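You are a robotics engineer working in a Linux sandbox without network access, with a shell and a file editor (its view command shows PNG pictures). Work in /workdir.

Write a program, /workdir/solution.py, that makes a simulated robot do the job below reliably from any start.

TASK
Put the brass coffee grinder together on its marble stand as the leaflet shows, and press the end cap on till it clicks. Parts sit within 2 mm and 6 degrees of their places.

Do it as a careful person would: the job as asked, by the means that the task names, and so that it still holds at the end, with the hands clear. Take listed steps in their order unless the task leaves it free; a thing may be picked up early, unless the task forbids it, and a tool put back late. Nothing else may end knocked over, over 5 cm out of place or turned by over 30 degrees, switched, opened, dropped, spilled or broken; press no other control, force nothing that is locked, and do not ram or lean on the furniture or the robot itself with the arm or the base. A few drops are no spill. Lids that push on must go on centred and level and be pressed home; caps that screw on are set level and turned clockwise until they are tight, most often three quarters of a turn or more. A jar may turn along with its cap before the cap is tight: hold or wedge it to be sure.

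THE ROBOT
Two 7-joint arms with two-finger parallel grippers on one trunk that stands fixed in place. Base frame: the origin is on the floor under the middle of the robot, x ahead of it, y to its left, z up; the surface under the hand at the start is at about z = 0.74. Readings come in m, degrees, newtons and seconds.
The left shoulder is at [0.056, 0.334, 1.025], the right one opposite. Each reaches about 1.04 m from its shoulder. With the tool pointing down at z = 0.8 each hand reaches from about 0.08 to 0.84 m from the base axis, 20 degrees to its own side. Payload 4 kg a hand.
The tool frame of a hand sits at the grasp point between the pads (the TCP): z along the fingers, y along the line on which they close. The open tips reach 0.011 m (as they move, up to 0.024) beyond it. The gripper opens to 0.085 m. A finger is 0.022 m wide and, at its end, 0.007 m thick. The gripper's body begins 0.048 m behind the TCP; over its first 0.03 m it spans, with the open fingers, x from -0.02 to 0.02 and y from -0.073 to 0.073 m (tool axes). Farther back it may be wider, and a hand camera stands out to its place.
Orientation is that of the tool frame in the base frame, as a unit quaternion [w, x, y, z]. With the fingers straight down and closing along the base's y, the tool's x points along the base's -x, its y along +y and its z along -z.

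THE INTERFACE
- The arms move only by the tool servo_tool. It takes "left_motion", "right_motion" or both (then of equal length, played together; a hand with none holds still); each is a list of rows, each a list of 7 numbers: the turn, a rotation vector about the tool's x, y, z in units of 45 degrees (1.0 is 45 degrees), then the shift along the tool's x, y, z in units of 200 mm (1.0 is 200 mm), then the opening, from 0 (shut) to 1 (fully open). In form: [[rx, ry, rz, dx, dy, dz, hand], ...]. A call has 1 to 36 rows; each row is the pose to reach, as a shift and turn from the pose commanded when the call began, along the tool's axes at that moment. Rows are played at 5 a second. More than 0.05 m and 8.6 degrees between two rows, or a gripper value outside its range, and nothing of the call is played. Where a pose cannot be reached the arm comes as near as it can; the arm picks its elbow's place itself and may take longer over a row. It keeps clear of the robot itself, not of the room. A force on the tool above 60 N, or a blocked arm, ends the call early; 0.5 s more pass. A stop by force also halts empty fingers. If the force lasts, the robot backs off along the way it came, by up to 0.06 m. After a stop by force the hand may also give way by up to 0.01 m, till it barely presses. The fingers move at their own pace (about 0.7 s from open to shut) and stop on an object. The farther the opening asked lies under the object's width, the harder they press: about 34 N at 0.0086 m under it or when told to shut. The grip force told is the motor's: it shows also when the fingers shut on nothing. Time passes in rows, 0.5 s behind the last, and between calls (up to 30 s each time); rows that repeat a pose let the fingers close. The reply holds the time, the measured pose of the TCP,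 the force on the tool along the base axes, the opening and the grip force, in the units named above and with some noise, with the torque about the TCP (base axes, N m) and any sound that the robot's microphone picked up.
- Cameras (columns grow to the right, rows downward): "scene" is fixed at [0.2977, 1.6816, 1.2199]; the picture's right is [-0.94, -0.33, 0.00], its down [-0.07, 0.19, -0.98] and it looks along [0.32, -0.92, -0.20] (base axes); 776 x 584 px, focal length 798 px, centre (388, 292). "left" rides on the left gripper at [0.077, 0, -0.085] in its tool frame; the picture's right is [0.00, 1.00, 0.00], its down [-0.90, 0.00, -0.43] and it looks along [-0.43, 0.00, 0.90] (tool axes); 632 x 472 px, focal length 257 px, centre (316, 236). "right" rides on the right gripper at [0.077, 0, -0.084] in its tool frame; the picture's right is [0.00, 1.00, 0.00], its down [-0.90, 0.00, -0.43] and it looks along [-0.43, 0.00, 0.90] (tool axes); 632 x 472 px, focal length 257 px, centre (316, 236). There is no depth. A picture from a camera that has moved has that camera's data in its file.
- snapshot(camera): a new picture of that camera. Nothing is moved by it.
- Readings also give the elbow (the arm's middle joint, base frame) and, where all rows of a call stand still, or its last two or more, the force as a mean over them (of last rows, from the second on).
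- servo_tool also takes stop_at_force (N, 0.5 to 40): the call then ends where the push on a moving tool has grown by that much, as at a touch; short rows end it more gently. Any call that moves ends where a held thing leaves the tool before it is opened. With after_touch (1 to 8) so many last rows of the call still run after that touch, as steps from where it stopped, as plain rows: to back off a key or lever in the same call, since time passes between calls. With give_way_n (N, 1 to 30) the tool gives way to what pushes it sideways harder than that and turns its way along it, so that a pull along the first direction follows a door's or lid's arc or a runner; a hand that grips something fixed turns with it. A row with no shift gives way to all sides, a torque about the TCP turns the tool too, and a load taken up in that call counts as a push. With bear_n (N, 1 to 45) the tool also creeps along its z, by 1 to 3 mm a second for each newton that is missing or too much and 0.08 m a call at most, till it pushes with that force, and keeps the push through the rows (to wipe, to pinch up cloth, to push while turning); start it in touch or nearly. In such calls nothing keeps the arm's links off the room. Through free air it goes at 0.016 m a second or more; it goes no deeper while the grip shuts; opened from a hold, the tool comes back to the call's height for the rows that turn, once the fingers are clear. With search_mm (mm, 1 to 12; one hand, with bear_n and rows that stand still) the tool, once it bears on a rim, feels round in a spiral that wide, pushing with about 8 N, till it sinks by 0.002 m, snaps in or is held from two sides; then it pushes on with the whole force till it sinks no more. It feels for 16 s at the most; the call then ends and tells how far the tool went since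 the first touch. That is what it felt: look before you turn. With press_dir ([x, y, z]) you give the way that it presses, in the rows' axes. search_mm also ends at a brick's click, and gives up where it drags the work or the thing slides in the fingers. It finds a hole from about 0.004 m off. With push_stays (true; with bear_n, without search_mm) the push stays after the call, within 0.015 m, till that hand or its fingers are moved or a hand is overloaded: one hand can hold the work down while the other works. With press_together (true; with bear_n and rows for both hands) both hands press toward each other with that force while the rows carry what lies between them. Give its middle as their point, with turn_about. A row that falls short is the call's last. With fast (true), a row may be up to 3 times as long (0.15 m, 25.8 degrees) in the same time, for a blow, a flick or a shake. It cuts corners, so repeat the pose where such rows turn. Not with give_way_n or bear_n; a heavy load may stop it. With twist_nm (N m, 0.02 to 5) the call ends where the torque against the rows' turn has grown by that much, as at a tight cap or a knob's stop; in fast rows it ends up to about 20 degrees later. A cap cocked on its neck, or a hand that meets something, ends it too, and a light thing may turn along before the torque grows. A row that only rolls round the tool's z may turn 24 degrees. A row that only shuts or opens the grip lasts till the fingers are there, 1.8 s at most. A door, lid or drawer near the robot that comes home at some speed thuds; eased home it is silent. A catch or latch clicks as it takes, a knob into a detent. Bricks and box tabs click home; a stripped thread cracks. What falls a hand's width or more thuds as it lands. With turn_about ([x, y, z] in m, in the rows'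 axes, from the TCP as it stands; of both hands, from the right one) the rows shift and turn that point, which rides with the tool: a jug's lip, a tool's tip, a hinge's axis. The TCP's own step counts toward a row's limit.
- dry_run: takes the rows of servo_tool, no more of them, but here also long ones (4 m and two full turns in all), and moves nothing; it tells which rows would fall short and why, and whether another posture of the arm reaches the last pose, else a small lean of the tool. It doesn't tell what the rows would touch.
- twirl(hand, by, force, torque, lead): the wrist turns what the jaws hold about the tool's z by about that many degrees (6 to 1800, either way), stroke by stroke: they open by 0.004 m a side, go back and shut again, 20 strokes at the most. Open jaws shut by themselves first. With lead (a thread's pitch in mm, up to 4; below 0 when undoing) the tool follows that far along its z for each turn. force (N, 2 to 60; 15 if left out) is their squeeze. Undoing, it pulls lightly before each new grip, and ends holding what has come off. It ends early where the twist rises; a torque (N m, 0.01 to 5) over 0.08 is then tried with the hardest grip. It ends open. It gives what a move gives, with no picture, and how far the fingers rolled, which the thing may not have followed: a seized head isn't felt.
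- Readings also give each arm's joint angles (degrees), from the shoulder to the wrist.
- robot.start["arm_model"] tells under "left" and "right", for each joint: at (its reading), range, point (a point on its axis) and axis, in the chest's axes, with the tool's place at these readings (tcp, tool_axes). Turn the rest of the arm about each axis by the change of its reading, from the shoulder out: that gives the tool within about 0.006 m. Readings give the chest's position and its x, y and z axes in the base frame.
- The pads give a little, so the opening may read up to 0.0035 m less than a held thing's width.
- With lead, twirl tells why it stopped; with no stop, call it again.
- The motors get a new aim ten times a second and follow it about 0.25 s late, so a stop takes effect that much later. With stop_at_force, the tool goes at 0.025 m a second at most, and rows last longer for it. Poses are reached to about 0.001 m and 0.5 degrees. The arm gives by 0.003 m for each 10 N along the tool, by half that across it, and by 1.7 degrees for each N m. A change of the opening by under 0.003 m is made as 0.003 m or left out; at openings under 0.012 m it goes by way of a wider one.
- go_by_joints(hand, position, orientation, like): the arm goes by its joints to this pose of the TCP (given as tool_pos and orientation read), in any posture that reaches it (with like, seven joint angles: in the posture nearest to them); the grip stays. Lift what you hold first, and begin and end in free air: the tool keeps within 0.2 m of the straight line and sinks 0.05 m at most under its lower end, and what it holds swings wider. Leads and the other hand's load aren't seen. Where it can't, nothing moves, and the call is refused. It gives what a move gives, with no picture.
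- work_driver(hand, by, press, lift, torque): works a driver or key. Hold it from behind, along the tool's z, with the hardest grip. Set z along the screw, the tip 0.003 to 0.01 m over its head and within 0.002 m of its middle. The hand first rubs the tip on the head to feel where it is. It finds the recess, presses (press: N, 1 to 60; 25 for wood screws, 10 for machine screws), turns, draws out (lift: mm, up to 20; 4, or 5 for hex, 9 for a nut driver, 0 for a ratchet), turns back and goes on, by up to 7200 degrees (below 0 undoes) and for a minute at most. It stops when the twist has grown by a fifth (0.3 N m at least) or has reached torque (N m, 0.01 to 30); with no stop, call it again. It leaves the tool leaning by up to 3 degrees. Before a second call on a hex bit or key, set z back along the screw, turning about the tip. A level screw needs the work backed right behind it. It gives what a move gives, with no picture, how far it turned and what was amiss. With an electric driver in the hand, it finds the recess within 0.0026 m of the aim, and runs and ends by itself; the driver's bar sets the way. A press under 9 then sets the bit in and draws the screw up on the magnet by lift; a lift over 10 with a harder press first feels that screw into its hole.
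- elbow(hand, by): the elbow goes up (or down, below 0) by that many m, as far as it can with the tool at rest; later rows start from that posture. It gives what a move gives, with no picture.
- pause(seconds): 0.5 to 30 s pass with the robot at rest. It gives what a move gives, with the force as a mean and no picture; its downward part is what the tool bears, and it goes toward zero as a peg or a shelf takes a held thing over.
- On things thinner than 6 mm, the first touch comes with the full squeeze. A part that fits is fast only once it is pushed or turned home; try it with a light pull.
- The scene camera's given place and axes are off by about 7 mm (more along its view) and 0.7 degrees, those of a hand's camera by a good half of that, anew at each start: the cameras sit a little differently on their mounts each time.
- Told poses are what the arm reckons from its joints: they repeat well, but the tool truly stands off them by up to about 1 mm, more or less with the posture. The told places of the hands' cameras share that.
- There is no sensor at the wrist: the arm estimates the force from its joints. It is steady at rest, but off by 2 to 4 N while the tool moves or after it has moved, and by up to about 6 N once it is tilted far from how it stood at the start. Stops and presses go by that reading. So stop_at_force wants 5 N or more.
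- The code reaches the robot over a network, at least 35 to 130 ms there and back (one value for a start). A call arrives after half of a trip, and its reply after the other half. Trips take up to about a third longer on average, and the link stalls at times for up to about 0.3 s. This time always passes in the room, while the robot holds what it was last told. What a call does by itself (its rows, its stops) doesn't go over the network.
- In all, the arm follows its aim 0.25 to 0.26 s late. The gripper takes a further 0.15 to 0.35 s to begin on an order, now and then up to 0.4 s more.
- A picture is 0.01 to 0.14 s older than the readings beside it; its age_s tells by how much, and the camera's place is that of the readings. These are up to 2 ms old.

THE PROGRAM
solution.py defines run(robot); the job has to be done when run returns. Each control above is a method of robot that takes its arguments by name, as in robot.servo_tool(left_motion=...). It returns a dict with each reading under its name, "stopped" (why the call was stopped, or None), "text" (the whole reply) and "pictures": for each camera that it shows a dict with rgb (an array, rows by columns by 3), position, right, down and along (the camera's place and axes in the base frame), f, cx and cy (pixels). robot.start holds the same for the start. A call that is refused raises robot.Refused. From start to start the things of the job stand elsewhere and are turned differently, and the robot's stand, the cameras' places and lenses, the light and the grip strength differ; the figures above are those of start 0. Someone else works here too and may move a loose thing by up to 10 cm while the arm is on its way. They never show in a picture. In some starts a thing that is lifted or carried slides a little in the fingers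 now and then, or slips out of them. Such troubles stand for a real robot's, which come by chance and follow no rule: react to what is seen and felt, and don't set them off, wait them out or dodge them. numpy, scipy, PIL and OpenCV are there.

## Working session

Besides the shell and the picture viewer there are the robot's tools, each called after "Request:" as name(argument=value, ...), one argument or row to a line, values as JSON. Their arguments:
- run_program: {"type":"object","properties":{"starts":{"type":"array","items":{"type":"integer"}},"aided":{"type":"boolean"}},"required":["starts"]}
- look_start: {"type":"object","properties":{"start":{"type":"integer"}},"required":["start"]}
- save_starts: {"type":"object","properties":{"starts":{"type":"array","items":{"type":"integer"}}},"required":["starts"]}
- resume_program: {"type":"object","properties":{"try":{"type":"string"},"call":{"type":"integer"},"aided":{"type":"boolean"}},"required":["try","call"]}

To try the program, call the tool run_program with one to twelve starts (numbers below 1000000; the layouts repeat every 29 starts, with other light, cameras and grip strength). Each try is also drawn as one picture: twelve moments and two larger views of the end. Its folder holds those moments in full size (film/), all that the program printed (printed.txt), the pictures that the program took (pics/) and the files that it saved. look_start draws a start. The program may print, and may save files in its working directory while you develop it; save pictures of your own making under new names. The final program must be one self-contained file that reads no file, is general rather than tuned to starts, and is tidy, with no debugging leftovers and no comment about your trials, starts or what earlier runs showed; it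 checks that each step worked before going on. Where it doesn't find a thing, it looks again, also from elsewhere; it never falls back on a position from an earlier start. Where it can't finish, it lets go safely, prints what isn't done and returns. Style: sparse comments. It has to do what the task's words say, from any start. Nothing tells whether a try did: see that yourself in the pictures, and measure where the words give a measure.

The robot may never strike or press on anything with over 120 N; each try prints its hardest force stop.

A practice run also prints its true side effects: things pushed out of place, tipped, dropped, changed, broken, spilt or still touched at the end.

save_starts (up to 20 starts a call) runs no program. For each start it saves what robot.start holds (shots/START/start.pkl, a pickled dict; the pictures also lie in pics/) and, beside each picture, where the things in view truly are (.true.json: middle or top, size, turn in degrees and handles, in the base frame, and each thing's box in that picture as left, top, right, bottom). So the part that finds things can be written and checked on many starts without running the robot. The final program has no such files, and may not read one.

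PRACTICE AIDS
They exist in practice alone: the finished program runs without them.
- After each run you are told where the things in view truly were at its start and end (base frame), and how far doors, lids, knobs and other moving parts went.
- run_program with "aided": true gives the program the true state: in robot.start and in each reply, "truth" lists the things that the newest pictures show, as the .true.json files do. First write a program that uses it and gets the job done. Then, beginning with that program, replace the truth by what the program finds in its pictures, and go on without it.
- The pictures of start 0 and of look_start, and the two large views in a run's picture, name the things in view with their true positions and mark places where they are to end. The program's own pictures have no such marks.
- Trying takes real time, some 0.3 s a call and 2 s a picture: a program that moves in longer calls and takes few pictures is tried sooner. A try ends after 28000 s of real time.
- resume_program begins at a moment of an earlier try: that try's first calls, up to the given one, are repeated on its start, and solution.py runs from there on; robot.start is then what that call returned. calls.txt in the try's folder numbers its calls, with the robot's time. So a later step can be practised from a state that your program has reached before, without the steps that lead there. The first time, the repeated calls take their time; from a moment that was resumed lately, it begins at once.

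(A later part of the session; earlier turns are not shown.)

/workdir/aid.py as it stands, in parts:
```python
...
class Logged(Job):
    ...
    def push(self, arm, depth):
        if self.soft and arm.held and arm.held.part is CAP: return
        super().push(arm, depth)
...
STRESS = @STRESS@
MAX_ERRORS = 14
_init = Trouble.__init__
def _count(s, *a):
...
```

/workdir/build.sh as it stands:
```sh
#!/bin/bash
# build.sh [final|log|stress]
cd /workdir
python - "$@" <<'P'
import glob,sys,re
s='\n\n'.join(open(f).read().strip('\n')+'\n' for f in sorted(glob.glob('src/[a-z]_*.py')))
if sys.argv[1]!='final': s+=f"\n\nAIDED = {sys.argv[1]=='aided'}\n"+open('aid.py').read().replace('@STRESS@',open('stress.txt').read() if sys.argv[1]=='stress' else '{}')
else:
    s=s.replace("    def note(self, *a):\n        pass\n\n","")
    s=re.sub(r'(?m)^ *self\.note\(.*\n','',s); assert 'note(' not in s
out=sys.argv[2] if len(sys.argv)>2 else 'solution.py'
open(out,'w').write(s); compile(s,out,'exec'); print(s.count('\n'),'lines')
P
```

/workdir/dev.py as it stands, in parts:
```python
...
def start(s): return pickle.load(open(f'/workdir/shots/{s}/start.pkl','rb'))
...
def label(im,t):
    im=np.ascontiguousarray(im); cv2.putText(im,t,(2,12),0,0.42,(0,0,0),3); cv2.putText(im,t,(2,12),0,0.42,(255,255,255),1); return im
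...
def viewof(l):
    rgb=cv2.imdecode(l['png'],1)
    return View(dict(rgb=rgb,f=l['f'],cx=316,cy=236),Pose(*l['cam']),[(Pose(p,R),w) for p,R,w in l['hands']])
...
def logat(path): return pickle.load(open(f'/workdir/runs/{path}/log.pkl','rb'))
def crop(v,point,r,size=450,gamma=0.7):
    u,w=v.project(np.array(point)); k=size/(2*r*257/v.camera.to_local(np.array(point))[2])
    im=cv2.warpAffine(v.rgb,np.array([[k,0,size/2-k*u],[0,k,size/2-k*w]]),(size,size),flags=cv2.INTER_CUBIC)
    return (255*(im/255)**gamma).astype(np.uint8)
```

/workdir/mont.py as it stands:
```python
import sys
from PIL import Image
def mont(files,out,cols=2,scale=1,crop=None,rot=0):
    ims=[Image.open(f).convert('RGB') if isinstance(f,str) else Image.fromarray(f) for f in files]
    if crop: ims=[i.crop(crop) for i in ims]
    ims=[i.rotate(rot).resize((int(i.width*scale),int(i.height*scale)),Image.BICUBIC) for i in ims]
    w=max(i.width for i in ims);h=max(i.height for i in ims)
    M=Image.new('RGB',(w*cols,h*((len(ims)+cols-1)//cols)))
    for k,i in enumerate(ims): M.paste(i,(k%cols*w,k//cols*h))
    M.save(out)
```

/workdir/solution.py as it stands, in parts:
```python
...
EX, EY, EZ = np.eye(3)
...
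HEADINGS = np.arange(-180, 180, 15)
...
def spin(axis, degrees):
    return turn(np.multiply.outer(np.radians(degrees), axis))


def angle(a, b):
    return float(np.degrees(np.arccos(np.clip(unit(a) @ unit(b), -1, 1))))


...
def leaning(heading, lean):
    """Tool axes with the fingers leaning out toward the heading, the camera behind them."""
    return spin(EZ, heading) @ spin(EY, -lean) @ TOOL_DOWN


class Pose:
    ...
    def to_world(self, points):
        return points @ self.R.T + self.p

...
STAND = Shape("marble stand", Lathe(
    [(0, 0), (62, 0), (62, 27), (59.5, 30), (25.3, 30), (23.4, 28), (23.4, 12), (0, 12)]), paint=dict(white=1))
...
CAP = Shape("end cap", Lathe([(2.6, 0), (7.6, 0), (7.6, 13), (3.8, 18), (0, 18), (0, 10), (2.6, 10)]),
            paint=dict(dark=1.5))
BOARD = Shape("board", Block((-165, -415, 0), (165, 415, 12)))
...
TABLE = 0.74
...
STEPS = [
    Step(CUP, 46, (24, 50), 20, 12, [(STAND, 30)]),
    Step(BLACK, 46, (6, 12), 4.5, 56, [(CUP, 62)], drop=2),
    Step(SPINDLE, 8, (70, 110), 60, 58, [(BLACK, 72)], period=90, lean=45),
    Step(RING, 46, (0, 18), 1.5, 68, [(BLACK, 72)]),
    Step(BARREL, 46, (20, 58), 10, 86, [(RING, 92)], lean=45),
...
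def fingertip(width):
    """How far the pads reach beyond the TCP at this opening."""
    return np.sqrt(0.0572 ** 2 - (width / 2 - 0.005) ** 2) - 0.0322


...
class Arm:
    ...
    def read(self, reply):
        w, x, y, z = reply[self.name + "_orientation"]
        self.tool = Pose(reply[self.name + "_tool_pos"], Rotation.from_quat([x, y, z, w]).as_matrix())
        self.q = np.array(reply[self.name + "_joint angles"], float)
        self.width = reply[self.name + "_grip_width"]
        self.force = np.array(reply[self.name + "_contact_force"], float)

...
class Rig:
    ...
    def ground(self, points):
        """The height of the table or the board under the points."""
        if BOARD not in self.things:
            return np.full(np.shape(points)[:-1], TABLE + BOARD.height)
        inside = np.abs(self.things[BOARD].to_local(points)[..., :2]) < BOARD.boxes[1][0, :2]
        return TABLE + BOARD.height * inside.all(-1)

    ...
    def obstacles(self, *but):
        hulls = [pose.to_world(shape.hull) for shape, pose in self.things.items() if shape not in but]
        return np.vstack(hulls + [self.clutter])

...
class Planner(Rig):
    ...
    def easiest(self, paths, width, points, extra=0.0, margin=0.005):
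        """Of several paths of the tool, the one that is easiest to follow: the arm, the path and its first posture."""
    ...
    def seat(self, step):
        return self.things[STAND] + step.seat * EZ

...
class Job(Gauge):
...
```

```bash
cd /workdir && export OMP_NUM_THREADS=1 && cat > t70.py <<'P'
from dev import *
class R: start=start(0)
job=Job(R)
job.things={BOARD:Pose([0.685,0.025,TABLE])}
job.placed=[s.part for s in STEPS]
for y in (-0.25,-0.1,0,0.1,0.2):
    row=[]
    for x in (0.42,0.5,0.6,0.65,0.68,0.72,0.76,0.8):
        st=Pose([x,y,float(job.ground(np.array([x,y,0])))]); job.things[STAND]=st
        for s in STEPS: job.things[s.part]=Pose(job.seat(s).p,spin(EZ,-90))
        for a in job.arms: a.middle=y
        top = job.things[CAP].to_world(CAP.height * EZ)
        stances = list(itertools.product(HEADINGS, (0, 15, 30, 40)))
        tools = [Pose(top, leaning(heading, lean)) @ Pose([-0.008 * (lean > 0), 0, -fingertip(0)]) for heading, lean in stances]
        paths = [[tool + 0.035 * EZ, tool + 0.015 * EZ] for tool in tools]
        try:
            arm,path,q=job.easiest(paths,0,job.obstacles(),np.array(stances)[:,1]/20); row.append(f'{x}:{arm.name[0]}{angle(path[0].axis,-EZ):.0f}')
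        except Trouble: row.append(f'{x}:--')
    print(y,row)
R_=leaning(0,30); print('tool x in base',R_[:,0],'z',R_[:,2])
P
python t70.py
python - <<'P'
s=open('/workdir/aid.py').read()
if 'SOFT_ALL' not in s:
    s=s.replace("        if self.soft and arm.held and arm.held.part is CAP: return","        if (self.soft or SOFT_ALL) and arm.held and arm.held.part is CAP: return")
    s=s.replace("MAX_ERRORS = 14","MAX_ERRORS = 14\nSOFT_ALL = False")
    open('/workdir/aid.py','w').write(s)
P
./build.sh log && sed -i 's/^SOFT_ALL = False/SOFT_ALL = True/' solution.py && grep -n "^SOFT_ALL" solution.py
```

```text
-0.25 ['0.42:l15', '0.5:r0', '0.6:r0', '0.65:r0', '0.68:r0', '0.72:r15', '0.76:r15', '0.8:r30']
-0.1 ['0.42:l0', '0.5:l0', '0.6:l15', '0.65:r0', '0.68:l30', '0.72:l30', '0.76:l40', '0.8:l40']
0 ['0.42:l0', '0.5:l0', '0.6:l0', '0.65:l15', '0.68:l15', '0.72:l30', '0.76:l30', '0.8:l40']
0.1 ['0.42:l0', '0.5:l0', '0.6:l0', '0.65:l0', '0.68:l15', '0.72:l15', '0.76:l30', '0.8:l30']
0.2 ['0.42:l0', '0.5:l0', '0.6:l0', '0.65:l0', '0.68:l0', '0.72:l15', '0.76:l15', '0.8:l30']
tool x in base [-0.87  0.   -0.5 ] z [ 0.5   0.   -0.87]
2290 lines
2277:SOFT_ALL = True
```

Request:
run_program(
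  starts=[4056,4063,4085,4073,4081,4076,4088,4066,4068,4079,4082,4102],
  aided=true,
)

```text
start 4056: the program ran to its end; ended at 601 s after 656 calls; force stops 0; side effects: none; picture: runs/042_start4056/film.png
truly, at the start (base frame, m): marble stand middle [0.681, -0.022, 0.767], turned 25.0 degrees; grinder cup middle [0.774, 0.351, 0.777], turned -18.0 degrees; black bearing middle [0.757, -0.285, 0.76], turned -110.0 degrees; burr spindle middle [0.72, -0.135, 0.827], turned -90.0 degrees; burr ring middle [0.784, 0.151, 0.764], turned 66.0 degrees; grinder barrel middle [0.512, -0.282, 0.763], turned 90.0 degrees; copper bearing middle [0.783, 0.266, 0.76], turned -16.0 degrees; domed lid middle [0.572, -0.362, 0.762], turned -137.0 degrees; red collar middle [0.591, 0.089, 0.756], turned 44.0 degrees; grinder crank middle [0.551, 0.139, 0.754], turned -88.0 degrees; end cap middle [0.783, -0.203, 0.761], turned -83.0 degrees; grinder board middle [0.735, 0.025, 0.753], turned -90.0 degrees
truly, at the end (base frame, m): marble stand middle [0.681, -0.022, 0.767], turned 25.0 degrees; grinder cup middle [0.682, -0.022, 0.789], turned -47.0 degrees; black bearing middle [0.682, -0.022, 0.816], turned -94.0 degrees; burr ring middle [0.681, -0.021, 0.832], turned 57.0 degrees; grinder barrel middle [0.682, -0.021, 0.869], turned 16.0 degrees; copper bearing middle [0.682, -0.021, 0.902], turned -34.0 degrees; domed lid middle [0.682, -0.021, 0.916], turned -137.0 degrees; red collar middle [0.682, -0.021, 0.931], turned 62.0 degrees; grinder crank middle [0.681, -0.054, 0.948], turned -91.0 degrees; end cap middle [0.682, -0.021, 0.958], turned -48.0 degrees
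truly, parts that move: brown mailer left lid wing turns from 90 (shut) to 0 (open) degrees: 0 at the start, 0 to 0 on the way, 0 at the end
Trying again: the fingers did not close on the end cap
placed 10 clicked True cpu 75

start 4063: the program ran to its end; ended at 578 s after 599 calls; force stops 0; side effects: none; picture: runs/042_start4063/film.png
truly, at the start (base frame, m): marble stand middle [0.499, 0.038, 0.764], turned 79.0 degrees; grinder cup middle [0.502, 0.205, 0.771], turned 80.0 degrees; black bearing middle [0.731, -0.225, 0.76], turned -123.0 degrees; burr spindle middle [0.67, -0.135, 0.827], turned -90.0 degrees; burr ring middle [0.649, 0.212, 0.764], turned -116.0 degrees; grinder barrel middle [0.529, -0.148, 0.783], turned 153.0 degrees; copper bearing middle [0.753, 0.236, 0.76], turned -1.0 degrees; domed lid middle [0.537, -0.336, 0.762], turned -99.0 degrees; red collar middle [0.583, 0.43, 0.756], turned 96.0 degrees; grinder crank middle [0.497, 0.34, 0.762], turned 13.0 degrees; end cap middle [0.665, -0.265, 0.761], turned -131.0 degrees; grinder board middle [0.685, 0.025, 0.753], turned -90.0 degrees
truly, at the end (base frame, m): marble stand middle [0.54, 0.04, 0.767], turned 75.0 degrees; grinder cup middle [0.54, 0.04, 0.789], turned 113.0 degrees; black bearing middle [0.541, 0.039, 0.816], turned -92.0 degrees; burr ring middle [0.542, 0.039, 0.832], turned -132.0 degrees; grinder barrel middle [0.542, 0.039, 0.869], turned 153.0 degrees; copper bearing middle [0.541, 0.039, 0.902], turned -31.0 degrees; domed lid middle [0.541, 0.039, 0.916], turned -129.0 degrees; red collar middle [0.541, 0.039, 0.931], turned 90.0 degrees; grinder crank middle [0.54, 0.006, 0.948], turned -89.0 degrees; end cap middle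 [0.54, 0.039, 0.958], turned -146.0 degrees
truly, parts that move: brown mailer left inner wall turns from 90 (shut) to 0 (open) degrees: 0 at the start, 0 to 0 on the way, 0 at the end; brown mailer left wall top turns from 90 (shut) to 0 (open) degrees: 0 at the start, 0 to 0 on the way, 0 at the end; brown mailer left lid wing turns from 90 (shut) to 0 (open) degrees: 0 at the start, 0 to 0 on the way, 0 at the end
Trying again: the cup slipped out of the fingers
Trying again: the fingers did not close on the red collar
placed 10 clicked True cpu 72

start 4085: the program ran to its end; ended at 544 s after 563 calls; force stops 0; side effects: none; picture: runs/042_start4085/film.png
truly, at the start (base frame, m): marble stand middle [0.681, -0.022, 0.767], turned 25.0 degrees; grinder cup middle [0.774, 0.351, 0.777], turned -18.0 degrees; black bearing middle [0.757, -0.285, 0.76], turned -110.0 degrees; burr spindle middle [0.72, -0.135, 0.827], turned -90.0 degrees; burr ring middle [0.784, 0.151, 0.764], turned 66.0 degrees; grinder barrel middle [0.512, -0.282, 0.763], turned 90.0 degrees; copper bearing middle [0.783, 0.266, 0.76], turned -16.0 degrees; domed lid middle [0.572, -0.362, 0.762], turned -137.0 degrees; red collar middle [0.591, 0.089, 0.756], turned 44.0 degrees; grinder crank middle [0.551, 0.139, 0.754], turned -88.0 degrees; end cap middle [0.783, -0.203, 0.761], turned -83.0 degrees; grinder board middle [0.735, 0.025, 0.753], turned -90.0 degrees
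truly, at the end (base frame, m): marble stand middle [0.681, -0.022, 0.767], turned 25.0 degrees; grinder cup middle [0.682, -0.022, 0.789], turned -49.0 degrees; black bearing middle [0.681, -0.022, 0.816], turned -94.0 degrees; burr ring middle [0.681, -0.022, 0.832], turned 52.0 degrees; grinder barrel middle [0.682, -0.022, 0.869], turned 16.0 degrees; copper bearing middle [0.682, -0.022, 0.902], turned -30.0 degrees; domed lid middle [0.681, -0.022, 0.916], turned -136.0 degrees; red collar middle [0.682, -0.021, 0.931], turned 58.0 degrees; grinder crank middle [0.681, -0.055, 0.948], turned -91.0 degrees; end cap middle [0.682, -0.022, 0.958], turned -84.0 degrees
truly, parts that move: brown mailer left lid wing turns from 90 (shut) to 0 (open) degrees: 0 at the start, 0 to 0 on the way, 0 at the end
placed 10 clicked True cpu 73

start 4073: the program ran to its end; ended at 551 s after 590 calls; force stops 0; side effects: none; picture: runs/042_start4073/film.png
truly, at the start (base frame, m): marble stand middle [0.675, -0.075, 0.767], turned -90.0 degrees; grinder cup middle [0.78, 0.319, 0.777], turned 121.0 degrees; black bearing middle [0.78, -0.378, 0.76], turned 54.0 degrees; burr spindle middle [0.72, -0.235, 0.827], turned -90.0 degrees; burr ring middle [0.73, 0.143, 0.764], turned -108.0 degrees; grinder barrel middle [0.604, -0.199, 0.783], turned -13.0 degrees; copper bearing middle [0.766, 0.068, 0.76], turned 47.0 degrees; domed lid middle [0.63, -0.489, 0.762], turned 114.0 degrees; red collar middle [0.492, 0.149, 0.744], turned 101.0 degrees; grinder crank middle [0.552, -0.003, 0.762], turned -122.0 degrees; end cap middle [0.775, -0.226, 0.761], turned 54.0 degrees; grinder board middle [0.735, -0.075, 0.753], turned -90.0 degrees
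truly, at the end (base frame, m): marble stand middle [0.675, -0.075, 0.767], turned -90.0 degrees; grinder cup middle [0.675, -0.074, 0.789], turned 91.0 degrees; black bearing middle [0.675, -0.075, 0.816], turned 86.0 degrees; burr ring middle [0.675, -0.076, 0.832], turned -121.0 degrees; grinder barrel middle [0.675, -0.076, 0.869], turned -27.0 degrees; copper bearing middle [0.676, -0.075, 0.902], turned 32.0 degrees; domed lid middle [0.676, -0.076, 0.916], turned 147.0 degrees; red collar middle [0.676, -0.075, 0.931], turned 127.0 degrees; grinder crank middle [0.675, -0.108, 0.947], turned -90.0 degrees; end cap middle [0.676, -0.075, 0.958], turned 70.0 degrees
truly, parts that move: brown mailer left lid wing turns from 90 (shut) to 0 (open) degrees: 0 at the start, 0 to 0 on the way, 0 at the end; brown mailer left inner wall turns from 90 (shut) to 0 (open) degrees: 0 at the start, 0 to 0 on the way, 0 at the end
placed 10 clicked True cpu 71

start 4081: the program ran to its end; ended at 583 s after 565 calls; force stops 0; side effects: none; picture: runs/042_start4081/film.png
truly, at the start (base frame, m): marble stand middle [0.631, 0.031, 0.767], turned 101.0 degrees; grinder cup middle [0.583, 0.455, 0.777], turned 107.0 degrees; black bearing middle [0.759, -0.149, 0.76], turned -46.0 degrees; burr spindle middle [0.67, -0.085, 0.827], turned -90.0 degrees; burr ring middle [0.735, 0.348, 0.764], turned 123.0 degrees; grinder barrel middle [0.47, 0.07, 0.763], turned 96.0 degrees; copper bearing middle [0.734, 0.245, 0.76], turned 134.0 degrees; domed lid middle [0.512, -0.29, 0.76], turned -114.0 degrees; red collar middle [0.555, 0.234, 0.756], turned 75.0 degrees; grinder crank middle [0.552, 0.369, 0.766], turned 3.0 degrees; end cap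 middle [0.733, -0.321, 0.761], turned 21.0 degrees; grinder board middle [0.685, 0.075, 0.753], turned -90.0 degrees; turkish delight box middle [0.764, -0.41, 0.751], turned 6.0 degrees
truly, at the end (base frame, m): marble stand middle [0.631, 0.031, 0.767], turned 101.0 degrees; grinder cup middle [0.632, 0.031, 0.789], turned 75.0 degrees; black bearing middle [0.631, 0.031, 0.816], turned -16.0 degrees; burr ring middle [0.631, 0.032, 0.832], turned 107.0 degrees; grinder barrel middle [0.631, 0.031, 0.869], turned -120.0 degrees; copper bearing middle [0.632, 0.031, 0.902], turned 119.0 degrees; domed lid middle [0.632, 0.031, 0.916], turned 139.0 degrees; red collar middle [0.632, 0.031, 0.931], turned 98.0 degrees; grinder crank middle [0.631, -0.001, 0.948], turned -90.0 degrees; end cap middle [0.632, 0.032, 0.958], turned 20.0 degrees
truly, parts that move: brown mailer left inner wall turns from 90 (shut) to 0 (open) degrees: 0 at the start, 0 to 0 on the way, 0 at the end; brown mailer left wall top turns from 90 (shut) to 0 (open) degrees: 0 at the start, 0 to 0 on the way, 0 at the end; brown mailer left lid wing turns from 90 (shut) to 0 (open) degrees: 0 at the start, 0 to 0 on the way, 0 at the end
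placed 10 clicked True cpu 79

start 4076: the program ran to its end; ended at 612 s after 602 calls; force stops 0; side effects: none; picture: runs/042_start4076/film.png
truly, at the start (base frame, m): marble stand middle [0.623, 0.041, 0.767], turned 22.0 degrees; grinder cup middle [0.574, 0.318, 0.777], turned 14.0 degrees; black bearing middle [0.746, -0.263, 0.76], turned -67.0 degrees; burr spindle middle [0.67, -0.085, 0.827], turned -90.0 degrees; burr ring middle [0.764, 0.197, 0.764], turned -36.0 degrees; grinder barrel middle [0.483, -0.109, 0.771], turned 12.0 degrees; copper bearing middle [0.677, 0.313, 0.76], turned 97.0 degrees; domed lid middle [0.511, -0.184, 0.759], turned 105.0 degrees; red collar middle [0.559, 0.173, 0.756], turned -4.0 degrees; grinder crank middle [0.665, 0.405, 0.766], turned 18.0 degrees; end cap middle [0.675, -0.172, 0.761], turned -108.0 degrees; grinder board middle [0.685, 0.075, 0.753], turned -90.0 degrees
truly, at the end (base frame, m): marble stand middle [0.623, 0.041, 0.767], turned 22.0 degrees; grinder cup middle [0.624, 0.04, 0.789], turned 1.0 degrees; black bearing middle [0.623, 0.041, 0.816], turned -171.0 degrees; burr ring middle [0.623, 0.04, 0.832], turned -64.0 degrees; grinder barrel middle [0.623, 0.04, 0.869], turned 14.0 degrees; copper bearing middle [0.624, 0.04, 0.902], turned 94.0 degrees; domed lid middle [0.623, 0.041, 0.916], turned 32.0 degrees; red collar middle [0.623, 0.041, 0.931], turned 10.0 degrees; grinder crank middle [0.622, 0.008, 0.948], turned -93.0 degrees; end cap middle [0.623, 0.041, 0.958], turned -123.0 degrees
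truly, parts that move: brown mailer left inner wall turns from 90 (shut) to 0 (open) degrees: 0 at the start, 0 to 0 on the way, 0 at the end; brown mailer left wall top turns from 90 (shut) to 0 (open) degrees: 0 at the start, 0 to 0 on the way, 0 at the end; brown mailer left lid wing turns from 90 (shut) to 0 (open) degrees: 0 at the start, 0 to 0 on the way, 0 at the end
Trying again: the fingers did not close on the red collar
placed 10 clicked True cpu 77

start 4088: the program ran to its end; ended at 629 s after 586 calls; force stops 0; side effects: none; picture: runs/042_start4088/film.png
truly, at the start (base frame, m): marble stand middle [0.625, 0.075, 0.767], turned -90.0 degrees; grinder cup middle [0.503, 0.172, 0.772], turned -51.0 degrees; black bearing middle [0.727, -0.103, 0.76], turned -90.0 degrees; burr spindle middle [0.67, -0.085, 0.827], turned -90.0 degrees; burr ring middle [0.748, 0.157, 0.764], turned 36.0 degrees; grinder barrel middle [0.615, -0.295, 0.783], turned 174.0 degrees; copper bearing middle [0.738, 0.243, 0.76], turned 57.0 degrees; domed lid middle [0.521, 0.016, 0.762], turned 87.0 degrees; red collar middle [0.637, 0.366, 0.756], turned -93.0 degrees; grinder crank middle [0.625, 0.468, 0.766], turned 148.0 degrees; end cap middle [0.707, -0.304, 0.761], turned -10.0 degrees; grinder board middle [0.685, 0.075, 0.753], turned -90.0 degrees
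truly, at the end (base frame, m): marble stand middle [0.625, 0.075, 0.767], turned -90.0 degrees; grinder cup middle [0.626, 0.076, 0.789], turned -1.0 degrees; black bearing middle [0.625, 0.075, 0.816], turned -135.0 degrees; burr ring middle [0.625, 0.075, 0.832], turned 22.0 degrees; grinder barrel middle [0.625, 0.075, 0.869], turned 174.0 degrees; copper bearing middle [0.625, 0.075, 0.902], turned 93.0 degrees; domed lid middle [0.625, 0.075, 0.916], turned 117.0 degrees; red collar middle [0.625, 0.075, 0.931], turned -124.0 degrees; grinder crank middle [0.625, 0.043, 0.948], turned -90.0 degrees; end cap middle [0.625, 0.075, 0.958], turned 20.0 degrees
truly, parts that move: brown mailer left inner wall turns from 90 (shut) to 0 (open) degrees: 0 at the start, 0 to 0 on the way, 0 at the end; brown mailer left wall top turns from 90 (shut) to 0 (open) degrees: 0 at the start, 0 to 0 on the way, 0 at the end; brown mailer left lid wing turns from 90 (shut) to 0 (open) degrees: 0 at the start, 0 to 0 on the way, 0 at the end
Trying again: the right arm has no clear way
Trying again: the right arm has no clear way
Trying again: the fingers did not close on the copper bearing
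placed 10 clicked True cpu 83

start 4066: the program ran to its end; ended at 570 s after 541 calls; force stops 0; side effects: none; picture: runs/042_start4066/film.png
truly, at the start (base frame, m): marble stand middle [0.509, 0.046, 0.765], turned -55.0 degrees; grinder cup middle [0.487, 0.26, 0.765], turned 42.0 degrees; black bearing middle [0.742, -0.339, 0.76], turned 62.0 degrees; burr spindle middle [0.67, -0.135, 0.827], turned -90.0 degrees; burr ring middle [0.751, 0.26, 0.764], turned 97.0 degrees; grinder barrel middle [0.493, -0.342, 0.776], turned 84.0 degrees; copper bearing middle [0.747, 0.141, 0.76], turned 101.0 degrees; domed lid middle [0.483, -0.253, 0.75], turned 57.0 degrees; red collar middle [0.627, 0.119, 0.756], turned 37.0 degrees; grinder crank middle [0.563, 0.411, 0.766], turned 38.0 degrees; end cap middle [0.706, -0.183, 0.761], turned 90.0 degrees; grinder board middle [0.685, 0.025, 0.753], turned -90.0 degrees
truly, at the end (base frame, m): marble stand middle [0.54, 0.047, 0.767], turned -55.0 degrees; grinder cup middle [0.54, 0.046, 0.789], turned 30.0 degrees; black bearing middle [0.54, 0.047, 0.816], turned 21.0 degrees; burr ring middle [0.539, 0.046, 0.832], turned 53.0 degrees; grinder barrel middle [0.54, 0.046, 0.869], turned 53.0 degrees; copper bearing middle [0.54, 0.046, 0.902], turned 73.0 degrees; domed lid middle [0.54, 0.047, 0.916], turned 42.0 degrees; red collar middle [0.54, 0.047, 0.931], turned 36.0 degrees; grinder crank middle [0.541, 0.014, 0.948], turned -90.0 degrees; end cap middle [0.54, 0.047, 0.958], turned 90.0 degrees
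truly, parts that move: brown mailer left inner wall turns from 90 (shut) to 0 (open) degrees: 0 at the start, 0 to 0 on the way, 0 at the end; brown mailer left wall top turns from 90 (shut) to 0 (open) degrees: 0 at the start, 0 to 0 on the way, 0 at the end; brown mailer left lid wing turns from 90 (shut) to 0 (open) degrees: 0 at the start, 0 to 0 on the way, 0 at the end
placed 10 clicked True cpu 71

start 4068: the program ran to its end; ended at 568 s after 577 calls; force stops 0; side effects: none; picture: runs/042_start4068/film.png
truly, at the start (base frame, m): marble stand middle [0.582, -0.111, 0.767], turned -28.0 degrees; grinder cup middle [0.496, 0.038, 0.77], turned 59.0 degrees; black bearing middle [0.649, -0.353, 0.76], turned -80.0 degrees; burr spindle middle [0.67, -0.235, 0.827], turned -90.0 degrees; burr ring middle [0.642, 0.173, 0.764], turned -108.0 degrees; grinder barrel middle [0.46, -0.285, 0.762], turned -91.0 degrees; copper bearing middle [0.728, 0.136, 0.76], turned 27.0 degrees; domed lid middle [0.583, -0.489, 0.762], turned 162.0 degrees; red collar middle [0.511, 0.297, 0.749], turned 66.0 degrees; grinder crank middle [0.479, 0.173, 0.754], turned 50.0 degrees; end cap middle [0.726, -0.473, 0.761], turned -29.0 degrees; grinder board middle [0.685, -0.075, 0.753], turned -90.0 degrees
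truly, at the end (base frame, m): marble stand middle [0.582, -0.111, 0.767], turned -28.0 degrees; grinder cup middle [0.583, -0.111, 0.789], turned 88.0 degrees; black bearing middle [0.582, -0.111, 0.816], turned -48.0 degrees; burr ring middle [0.582, -0.111, 0.832], turned -92.0 degrees; grinder barrel middle [0.582, -0.11, 0.869], turned -149.0 degrees; copper bearing middle [0.583, -0.111, 0.902], turned -122.0 degrees; domed lid middle [0.582, -0.111, 0.916], turned -154.0 degrees; red collar middle [0.583, -0.111, 0.931], turned 141.0 degrees; grinder crank middle [0.583, -0.144, 0.948], turned -90.0 degrees; end cap middle [0.582, -0.111, 0.958], turned -29.0 degrees
truly, parts that move: brown mailer left inner wall turns from 90 (shut) to 0 (open) degrees: 0 at the start, 0 to 0 on the way, 0 at the end; brown mailer left lid wing turns from 90 (shut) to 0 (open) degrees: 0 at the start, 0 to 0 on the way, 0 at the end
placed 10 clicked True cpu 74

start 4079: the program ran to its end; ended at 699 s after 646 calls; force stops 0; side effects: none; picture: runs/042_start4079/film.png
truly, at the start (base frame, m): marble stand middle [0.484, -0.105, 0.763], turned 108.0 degrees; grinder cup middle [0.65, 0.27, 0.777], turned -149.0 degrees; black bearing middle [0.653, -0.421, 0.76], turned 11.0 degrees; burr spindle middle [0.67, -0.285, 0.827], turned -90.0 degrees; burr ring middle [0.651, -0.02, 0.764], turned 43.0 degrees; grinder barrel middle [0.604, -0.582, 0.762], turned 180.0 degrees; copper bearing middle [0.646, 0.071, 0.76], turned 77.0 degrees; domed lid middle [0.611, -0.23, 0.762], turned -6.0 degrees; red collar middle [0.668, 0.178, 0.756], turned 170.0 degrees; grinder crank middle [0.521, 0.084, 0.766], turned -73.0 degrees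; end cap middle [0.748, -0.345, 0.761], turned -8.0 degrees; grinder board middle [0.685, -0.125, 0.753], turned -90.0 degrees
truly, at the end (base frame, m): marble stand middle [0.45, -0.104, 0.755], turned 108.0 degrees; grinder cup middle [0.451, -0.104, 0.777], turned -179.0 degrees; black bearing middle [0.451, -0.104, 0.804], turned 55.0 degrees; burr ring middle [0.45, -0.104, 0.82], turned 60.0 degrees; grinder barrel middle [0.45, -0.104, 0.857], turned -31.0 degrees; copper bearing middle [0.451, -0.103, 0.89], turned 59.0 degrees; domed lid middle [0.451, -0.102, 0.904], turned 9.0 degrees; red collar middle [0.451, -0.103, 0.919], turned -23.0 degrees; grinder crank middle [0.451, -0.136, 0.936], turned -90.0 degrees; end cap middle [0.451, -0.103, 0.946], turned -38.0 degrees
truly, parts that move: brown mailer left lid wing turns from 90 (shut) to 0 (open) degrees: 0 at the start, 0 to 0 on the way, 0 at the end; brown mailer left inner wall turns from 90 (shut) to 0 (open) degrees: 0 at the start, 0 to 0 on the way, 0 at the end
Trying again: the black bearing slipped out of the fingers
Trying again: the burr ring slipped out of the fingers
Trying again: the burr ring slipped out of the fingers
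Trying again: the lid slipped out of the fingers
placed 10 clicked True cpu 87

start 4082: the program ran to its end; ended at 551 s after 557 calls; force stops 0; side effects: none; picture: runs/042_start4082/film.png
truly, at the start (base frame, m): marble stand middle [0.499, 0.129, 0.764], turned 49.0 degrees; grinder cup middle [0.558, 0.446, 0.777], turned 139.0 degrees; black bearing middle [0.73, -0.277, 0.76], turned -145.0 degrees; burr spindle middle [0.67, -0.085, 0.827], turned -90.0 degrees; burr ring middle [0.681, 0.269, 0.764], turned -162.0 degrees; grinder barrel middle [0.524, -0.083, 0.783], turned -11.0 degrees; copper bearing middle [0.739, 0.177, 0.76], turned -10.0 degrees; domed lid middle [0.572, -0.18, 0.762], turned 47.0 degrees; red collar middle [0.447, 0.337, 0.744], turned 28.0 degrees; grinder crank middle [0.685, 0.407, 0.766], turned -5.0 degrees; end cap middle [0.638, -0.234, 0.761], turned 179.0 degrees
truly, at the end (base frame, m): marble stand middle [0.538, 0.13, 0.767], turned 45.0 degrees; grinder cup middle [0.539, 0.13, 0.789], turned 139.0 degrees; black bearing middle [0.539, 0.129, 0.816], turned 153.0 degrees; burr ring middle [0.538, 0.129, 0.832], turned 168.0 degrees; grinder barrel middle [0.539, 0.129, 0.869], turned -26.0 degrees; copper bearing middle [0.539, 0.13, 0.902], turned -42.0 degrees; domed lid middle [0.539, 0.129, 0.916], turned -89.0 degrees; red collar middle [0.539, 0.129, 0.931], turned 58.0 degrees; grinder crank middle [0.54, 0.096, 0.947], turned -90.0 degrees; end cap middle [0.539, 0.129, 0.958], turned 164.0 degrees
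truly, parts that move: brown mailer left inner wall turns from 90 (shut) to 0 (open) degrees: 0 at the start, 0 to 0 on the way, 0 at the end; brown mailer left wall top turns from 90 (shut) to 0 (open) degrees: 0 at the start, 0 to 0 on the way, 0 at the end; brown mailer left lid wing turns from 90 (shut) to 0 (open) degrees: 0 at the start, 0 to 0 on the way, 0 at the end
placed 10 clicked True cpu 67

start 4102: the program ran to its end; ended at 687 s after 746 calls; force stops 0; side effects: none; picture: runs/042_start4102/film.png
truly, at the start (base frame, m): marble stand middle [0.675, -0.075, 0.767], turned -90.0 degrees; grinder cup middle [0.78, 0.319, 0.777], turned 121.0 degrees; black bearing middle [0.78, -0.378, 0.76], turned 54.0 degrees; burr spindle middle [0.72, -0.235, 0.827], turned -90.0 degrees; burr ring middle [0.73, 0.143, 0.764], turned -108.0 degrees; grinder barrel middle [0.604, -0.199, 0.783], turned -13.0 degrees; copper bearing middle [0.766, 0.068, 0.76], turned 47.0 degrees; domed lid middle [0.63, -0.489, 0.762], turned 114.0 degrees; red collar middle [0.492, 0.149, 0.744], turned 101.0 degrees; grinder crank middle [0.552, -0.003, 0.762], turned -122.0 degrees; end cap middle [0.775, -0.226, 0.761], turned 54.0 degrees; grinder board middle [0.735, -0.075, 0.753], turned -90.0 degrees
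truly, at the end (base frame, m): marble stand middle [0.675, -0.075, 0.767], turned -90.0 degrees; grinder cup middle [0.675, -0.074, 0.789], turned 91.0 degrees; black bearing middle [0.675, -0.075, 0.816], turned 79.0 degrees; burr ring middle [0.676, -0.075, 0.832], turned -130.0 degrees; grinder barrel middle [0.675, -0.075, 0.869], turned -39.0 degrees; copper bearing middle [0.674, -0.075, 0.902], turned 33.0 degrees; domed lid middle [0.675, -0.075, 0.916], turned 147.0 degrees; red collar middle [0.674, -0.075, 0.931], turned 129.0 degrees; grinder crank middle [0.674, -0.107, 0.948], turned -90.0 degrees; end cap middle [0.674, -0.074, 0.958], turned 70.0 degrees
truly, parts that move: brown mailer left lid wing turns from 90 (shut) to 0 (open) degrees: 0 at the start, 0 to 0 on the way, 0 at the end; brown mailer left inner wall turns from 90 (shut) to 0 (open) degrees: 0 at the start, 0 to 0 on the way, 0 at the end
Trying again: the barrel slipped out of the fingers
Trying again: the fingers did not close on the end cap
placed 10 clicked True cpu 83
```

```bash
cd /workdir && export OMP_NUM_THREADS=1 && python t68.py '042_*' | cut -c1-16,75-; for d in runs/042_*; do echo "$d $(sed -n '/===== end cap/,$p' $d/notes.txt | grep -E "press|cap off|TROUBLE|heard|eased" | sed -E 's/^\[[0-9]+ [0-9]+s\] +//; s/reply servo_tool None \[.*heard., /H/' | cut -c1-62 | tr -s ' ' | tr '\n' '|')"; done; echo; grep -B6 -A4 "no clear way" runs/042_start4088/notes.txt | cut -c1-150; echo; grep -h -B2 -A6 "did not close" runs/042_start{4056,4063,4076,4088,4102}/notes.txt | grep -E "confirm|grasp|POSE|search|TROUBLE" | cut -c1-170
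```

```text
grinder cup     laced [ 0.17 -0.25] 0.5 end [0.67 0.08] 0.87 corr 0.07 n>=2 0
black bearing    [0.08 0.08] 0.0 end [ 0.33 -0.17] 0.41 corr 0.31 n>=2 0
burr ring       laced [0.   0.17] 0.58 end [ 0.17 -0.25] 0.87 corr 0.53 n>=2 1
grinder barrel  laced [ 0.33 -0.25] 0.87 end [ 0.42 -0.25] 0.91 corr -0.01 n>=2 1
copper bearing  ced [ 0.33 -0.33] 0.71 end [ 0.75 -0.08] 0.91 corr 0.33 n>=2 0
domed lid       ed [0.33 0.  ] 0.58 end [ 0.5 -0. ] 0.91 corr 0.49 n>=2 1
red collar      0.25] 0.87 end [0.67 0.08] 0.87 corr  n>=2 0
end cap         0.33] 0.96 end [ 0.58 -0.  ] 0.87 corr  n>=2 0
runs/042_start4056 TROUBLE the fingers did not close on the end cap|press right 15|H'snap')]|eased [ 0.7 -0.2 -1.5] [-0.4 0. 3.4]|cap off 2 [1. 0.2 0. ] [ 2. 1. 191.]|cap off 2 [0.5 0.4 0. ] [ 1. 1. 191.]|
runs/042_start4063 press right 0|H'snap')]|eased [-0.1 0.5 -1.8] [-0.3 -1.4 2.8]|cap off 2 [ 1.2 -0.7 0. ] [ 1. -1. 191.]|cap off 2 [ 0.1 -0.6 0. ] [ 0. -1. 191.]|
runs/042_start4066 press right 0|H'snap')]|eased [ 0.2 0.2 -1.3] [-0.4 1. 2.8]|cap off 2 [ 0.5 -0.1 0. ] [ 0. 0. 191.]|
runs/042_start4068 press right 0|H'snap')]|eased [-0.2 -0.2 -1.6] [-0.6 -0.3 3.6]|cap off 2 [0.5 0.4 0. ] [ 0. 0. 191.]|
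runs/042_start4073 press right 15|H'snap')]|eased [ 0.1 0.4 -1.5] [-0.4 -0.3 5.2]|cap off 2 [ 0.3 -0.7 0. ] [ 1. 0. 191.]|
runs/042_start4076 press right 15|H'snap')]|eased [-0.1 0.3 -1.5] [-1.2 -0.7 4. ]|cap off 2 [ 0.5 -0.9 0. ] [ 1. 0. 191.]|cap off 2 [-0.1 -0.3 0. ] [ 0. 0. 191.]|
runs/042_start4079 press right 0|H'snap')]|eased [ 0.3 0.2 -1.4] [ 1.2 -0.9 -0.5]|cap off 2 [0.6 0.2 0. ] [ 1. 1. 191.]|
runs/042_start4081 press right 15|H'snap')]|eased [ 0.2 0.2 -1.8] [-0.8 2. 4.9]|cap off 2 [ 0.7 -1.7 0. ] [ 1. 0. 191.]|cap off 2 [ 0.1 -0.1 0. ] [ 1. 1. 191.]|
runs/042_start4082 press left 0|H'snap')]|eased [ 0.5 -0.7 -1.1] [-2.8 -0.1 1.2]|cap off 2 [ 0.8 -0.3 0. ] [ 1. -1. 191.]|
runs/042_start4085 press right 15|H'snap')]|eased [ 0.6 0.1 -1.4] [-1. 1.4 6.1]|cap off 2 [0.8 0. 0. ] [ 1. 0. 191.]|
runs/042_start4088 press left 0|H'snap')]|eased [ 0.4 0.6 -1.3] [-2.2 3. -0.1]|cap off 2 [-0.2 0. 0. ] [ 0. 0. 191.]|
runs/042_start4102 press right 15|H'snap')]|eased [ 0.1 0.8 -1.4] [-2.1 -0.1 1. ]|cap off 2 [ 0.7 -0.8 0. ] [ 1. -1. 191.]|TROUBLE the fingers did not close on the end cap|

[66 111s] plan black bearing right True 0 [ 14.  70. -25.  25.  23.  87. -10.]
[73 121s] confirm black bearing 0.77 [-0.8 -0.2 -0. ] 0
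[73 121s] search black bearing [(0.77, [727, -102, 760]), (0.12, [631, 10, 760]), (0.11, [754, -34, 775]), (0.13, [672, -172, 760])]
[81 129s] hold 0.54 [-0.   0.   0.6] [-0.1  0.4  0. ]
[81 129s] side [0.602, 0.437]
[83 133s] park left
[84 136s] TROUBLE the right arm has no clear way
[85 140s] park left
[86 143s] TROUBLE the right arm has no clear way
[90 151s] hold 0.55 [-0. -0.  0.] [ 0.1  0.1 -0. ]
[93 158s] POSE black bearing tilt 0 true 0 [-0.7  0.3  1.1]
[93 158s] plan black bearing right True 30 [ -2.  65. -25.  47.   2.  93. -44.]
[96 163s] confirm black bearing 0.81 [ 1.3 -0.5 -1. ] 1

[544 500s] confirm end cap 0.93 [ 0.8 -0.6 -0. ] 0
[549 505s] grasp 0.0007384254655895801 0.0
[552 508s] TROUBLE the fingers did not close on the end cap
[552 508s] POSE end cap tilt 0 true 0 [ 34.9 -76.8  -0. ]
[555 509s] confirm end cap 0.06 [ 6.  4. -0.] 0
[555 509s] search end cap [(1.02, [748, -125, 761])]
[555 509s] POSE end cap tilt 0 true 0 [-0.2  0.5 -0. ]
[399 400s] confirm red collar 1.18 [-0.7  0.2 -0. ] 0
[402 405s] grasp 0.0007638522655133804 0.0
[404 408s] TROUBLE the fingers did not close on the red collar
[404 408s] POSE red collar tilt 0 true 0 [-28.6  42.   -0. ]
[406 411s] confirm red collar 0.09 [3.9 3.4 0. ] 0
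[406 411s] search red collar [(1.01, [612, 384, 756])]
[406 411s] POSE red collar tilt 0 true 0 [ 0.3 -2.  -0. ]
[417 428s] confirm red collar 1.18 [-0.2 -0.4  0. ] 0
[420 433s] grasp 0.00048445141805586147 0.0
[422 436s] TROUBLE the fingers did not close on the red collar
[422 436s] POSE red collar tilt 0 true 0 [16.4 71.6  0. ]
[424 439s] confirm red collar 0.04 [-5.7 -2.9 -0. ] 0
[424 439s] search red collar [(1.16, [542, 101, 756])]
[424 439s] POSE red collar tilt 0 true 0 [-0.6  0.1 -0. ]
[309 346s] confirm copper bearing 0.99 [-0.3 -0.6 -0. ] 0
[312 352s] grasp 0.0005991664584281018 0.0
[314 355s] TROUBLE the fingers did not close on the copper bearing
[314 355s] POSE copper bearing tilt 0 true 0 [-10.6  72.   -0. ]
[316 358s] confirm copper bearing 0.03 [ 5.7 -6.4  0. ] 0
[316 358s] search copper bearing [(0.96, [749, 170, 760])]
[316 358s] POSE copper bearing tilt 0 true 0 [ 0.3 -0.1  0. ]
[738 671s] grasp 0.0006082762530298667 0.0
[741 675s] TROUBLE the fingers did not close on the end cap
```

```bash
cd /workdir && export OMP_NUM_THREADS=1 && sed -n '/===== end cap/,$p' runs/042_start4102/notes.txt | grep -vE "watch|mouth" | cut -c1-150; tail -22 runs/042_start4102/calls.txt | cut -c1-200; python - <<'P'
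from dev import *
L=logat('042_start4102')
I=[l for l in L if len(l['placed'])>=9][-8:]
ims=[]
for l in I:
    v=viewof(l); print(l['n'],l['arm'],l['tag'],[ (np.round(h[0]*1000,1),round(h[2]*1000,1)) for h in l['hands']],l['truth'].get('end cap',{}).get('centre'))
    ims.append(label(crop(v,[0.675,-0.075,0.955],0.06,330),f"{l['n']} {l['arm']}"))
im=np.vstack([np.hstack(ims[:4]),np.hstack(ims[4:])]); cv2.imwrite('cap4102.png',im[...,::-1])
P
```

```text
[488 491s] ===== end cap
[488 491s] POSE end cap tilt 0 true 0 [-1.   0.5  0. ]
[488 491s] plan end cap right True 15 [  -6.   59.  -25.   53.   14.   59. -146.]
[493 500s] confirm end cap 0.84 [-0.1 -0.2 -0. ] 0
[498 507s] hold 0.61 [-1.8  0.   2.3] [ 0.  -5.5  0. ]
[505 518s] hold 0.67 [-0.6 -0.   0.8] [ 0.  -2.2 -0. ]
[513 521s]   held 0.57 [-0.  -0.1  0.1]
[513 521s] align spindle [1.8 3.5 8.7] 0.5
[517 524s]   moved [ 0.4  0.2 -0.3]
[519 524s]   held 0.48 [-0.5 -0.7  0.9]
[519 524s] align spindle [-0.1 -0.5  4.6] 0.2
[521 526s]   reply servo_tool stopped in row 6 (right hand): the force on the tool changed by as much as was asked; the commanded pose now lies on the
[522 527s] entered 0 -0.2 [-0.1 -0.2  5. ]
[528 531s]   reply servo_tool stopped in row 5 (right hand): the force on the tool changed by as much as was asked; the commanded pose now lies on the
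[529 532s] entered 1 -0.4 [-0.  -0.4  4.8]
[535 536s]   reply servo_tool stopped in row 6 (right hand): the force on the tool changed by as much as was asked; the commanded pose now lies on the
[536 537s] entered 2 -0.2 [-0.   0.5  5. ]
[542 541s] entered 3 -0.4 [0.7 0.9 4.8]
[548 544s]   reply servo_tool stopped in row 4 (right hand): the force on the tool changed by as much as was asked; the commanded pose now lies on the
[549 546s] entered 4 0.1 [0.2 0.5 5.3]
[555 549s]   reply servo_tool stopped in row 5 (right hand): the force on the tool changed by as much as was asked; the commanded pose now lies on the
[556 551s] entered 5 -0.3 [0.4 0.1 4.9]
[562 554s] entered 6 -0.2 [-0.1 -0.2  5. ]
[565 555s] hold 0.54 [-0.1  0.   0.1] [-0.  -0.4  0. ]
[569 556s]   held 0.48 [-0.  -0.   0.5]
[569 556s] align spindle [-0.3 -0.3  7.7] 1.5
[573 559s]   moved [ 0.3  0.2 -0.6]
[575 559s]   held 0.5 [-0.2 -0.3  0.4]
[575 559s] align spindle [-0.3 -0.8  3.8] 0.5
[577 561s]   moved [-0.2  0.   1.2]
[579 561s]   held 0.47 [-0.  -0.1  0.1]
[579 561s] align spindle [0.1 0.2 4.9] 0.6
[581 563s]   reply servo_tool stopped in row 5 (right hand): the force on the tool changed by as much as was asked; the commanded pose now lies on the
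[582 564s] entered 0 1.4 [ 0.1 -0.1  6.3]
[588 568s]   reply servo_tool stopped in row 5 (right hand): the force on the tool changed by as much as was asked; the commanded pose now lies on the
[589 570s] entered 1 1.2 [ 0.2 -0.1  6.1]
[595 573s]   reply servo_tool stopped in row 5 (right hand): the force on the tool changed by as much as was asked; the commanded pose now lies on the
[596 574s] entered 2 1.5 [-0.1 -0.7  6.4]
[602 578s]   reply servo_tool stopped in row 5 (right hand): the force on the tool changed by as much as was asked; the commanded pose now lies on the
[603 579s] entered 3 1.0 [0.4 0.3 5.9]
[609 583s]   reply servo_tool stopped in row 5 (right hand): the force on the tool changed by as much as was asked; the commanded pose now lies on the
[610 584s] entered 4 1.6 [0.2 0.2 6.5]
[616 587s]   reply servo_tool stopped in row 4 (right hand): the force on the tool changed by as much as was asked; the commanded pose now lies on the
[617 588s] entered 5 1.2 [ 0.4 -0.2  6.1]
[623 592s]   reply servo_tool stopped in row 4 (right hand): the force on the tool changed by as much as was asked; the commanded pose now lies on the
[624 593s] entered 6 1.6 [-0.2  0.6  6.5]
[627 594s] hold 0.51 [ 0.  -0.2  0.5] [ 0.2 -0.6 -0.1]
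[631 596s]   held 0.5 [ 0.2  0.2 -0.1]
[631 596s] align spindle [ 0.1 -0.2  7.5] 1.2
[635 598s]   moved [0.6 0.2 0.7]
[637 598s]   held 0.5 [ 0.1  0.1 -0.2]
[637 598s] align spindle [ 0.5 -0.2  4.6] 0.2
[639 601s]   reply servo_tool stopped in row 6 (right hand): the force on the tool changed by as much as was asked; the commanded pose now lies on the
[640 602s] entered 0 0.8 [ 0.2 -0.3  5.6]
[646 606s] entered 1 0.5 [ 1.  -0.1  5.3]
[652 609s]   reply servo_tool stopped in row 4 (right hand): the force on the tool changed by as much as was asked; the commanded pose now lies on the
[653 610s] entered 2 0.7 [0.  0.2 5.5]
[659 614s]   reply servo_tool stopped in row 5 (right hand): the force on the tool changed by as much as was asked; the commanded pose now lies on the
[660 616s] entered 3 0.3 [0.8 0.4 5.1]
[666 619s]   reply servo_tool stopped in row 6 (right hand): the force on the tool changed by as much as was asked; the commanded pose now lies on the
[667 620s] entered 4 1.0 [0.  0.5 5.8]
[673 624s] entered 5 0.5 [0.5 0.4 5.3]
[679 628s] entered 6 0.4 [0.1 0.  5.2]
[682 629s] hold 0.57 [ 0.4  0.1 -0.1] [-0.   0.9  0. ]
[686 630s]   held 0.53 [ 0.3  0.3 -0. ]
[686 630s] align spindle [-0.5  0.3  7. ] 1.8
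[688 632s]   moved [ 0.3  0.1 -0.3]
[690 632s]   held 0.5 [-0.1 -0.1  0. ]
[690 632s] align spindle [0.3 0.3 3.5] 0.3
[692 634s] entered 0 0.3 [-0.2  0.4  4.8]
[698 638s] entered 1 -4.7 [-0.2 -0.  -0.2]
[700 639s] lowered 1.5 [-0.1 -0.7  2.1]
[700 639s] pushed 1.5 [-0.1 -0.7  2.1]
[705 642s]   inspect 2 0.6 [ 0.7 -0.9 -0.3] 0.5 15.0
[705 642s] TRUE end cap [ 1. -1.] z 1 tilt 1 yaw 70.0
[707 642s]   inspect 2 0.57 [ 0.7 -0.4 -1.4] 4.8 -90.0
[707 642s] TRUE grinder crank [  1. -34.] z -7 tilt 6 yaw -90.0
[707 642s] press right 15
[713 652s]    push [ 0.3  0.2 -0.4] [-0.8 -0.8  2.6]
[715 653s]    push [ 0.3  0.1 -0.5] [-0.8 -1.   4. ]
[717 654s]    push [ 0.6  0.2 -0.5] [-0.7 -1.4  6.6]
[719 656s]    push [ 0.4  0.  -0.7] [-0.5 -0.9  8.1]
[721 657s]    push [ 0.2  0.6 -0.9] [ 0.4 -1.2 10.3]
[723 658s]    push [-0.1 -0.2 -1.7] [-0.5 -0.7 11.5]
[725 659s]   reply servo_tool None [("right joints allow a turn about the tool's z of", [50.0, -320.0]), ('heard', 'snap')]
[725 659s]    push [ 0.   0.4 -3.2] [-1.4  0.1 12.8]
[727 661s]    eased [ 0.1  0.8 -1.4] [-2.1 -0.1  1. ]
[733 666s] cap off 2 [ 0.7 -0.8  0. ] [  1.  -1. 191.]
[738 671s] grasp 0.0006082762530298667 0.0
[741 675s] TROUBLE the fingers did not close on the end cap
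[743 677s] park left
[744 681s] park right
725 659.2 s servo_tool
726 659.3 s dry_run
727 660.8 s servo_tool
728 660.9 s dry_run
729 662.0 s servo_tool
730 663.5 s servo_tool
731 665.9 s go_by_joints
732 666.0 s snapshot
733 666.2 s snapshot
734 666.4 s dry_run
735 667.6 s servo_tool
736 667.6 s dry_run
737 669.4 s servo_tool
738 671.0 s servo_tool
739 673.1 s servo_tool
740 673.2 s dry_run
741 674.6 s servo_tool
742 676.2 s servo_tool
743 677.2 s servo_tool
744 680.9 s go_by_joints
745 682.5 s servo_tool
746 687.2 s go_by_joints
689 right ['align', 'compare', 'watch'] [(array([ 597.4,    3.4, 1017.3]), 85.3), (array([676.7, -71.2, 995.9]), 14.3)] [0.674, -0.077, 0.971]
690 left ['align', 'compare', 'watch'] [(array([ 597.4,    3.4, 1017.3]), 85.3), (array([676.7, -71.2, 995.9]), 14.3)] [0.674, -0.077, 0.971]
704 right ['settle', 'inspect', 'inspect'] [(array([ 597.4,    3.3, 1017.3]), 85.3), (array([ 676.5,  -74.1, 1048.4]), 29.2)] [0.676, -0.076, 0.959]
705 left ['settle', 'inspect', 'inspect'] [(array([ 597.4,    3.3, 1017.3]), 85.3), (array([ 676.5,  -74.1, 1048.4]), 29.2)] [0.676, -0.076, 0.959]
706 right ['aim_crank', 'inspect', 'inspect'] [(array([ 597.4,    3.3, 1017.3]), 85.3), (array([ 676.5,  -74.1, 1048.4]), 29.2)] [0.676, -0.076, 0.959]
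707 left ['aim_crank', 'inspect', 'inspect'] [(array([ 597.4,    3.3, 1017.3]), 85.3), (array([ 676.5,  -74.1, 1048.4]), 29.2)] [0.676, -0.076, 0.959]
732 right ['settle', 'finish_top', 'off_axis'] [(array([ 597.4,    3.4, 1017.3]), 85.3), (array([ 676.1,  -74.6, 1048.3]), 30.0)] [0.676, -0.076, 0.958]
733 left ['settle', 'finish_top', 'off_axis'] [(array([ 597.4,    3.4, 1017.3]), 85.3), (array([ 676.1,  -74.6, 1048.3]), 30.0)] [0.676, -0.076, 0.958]
```

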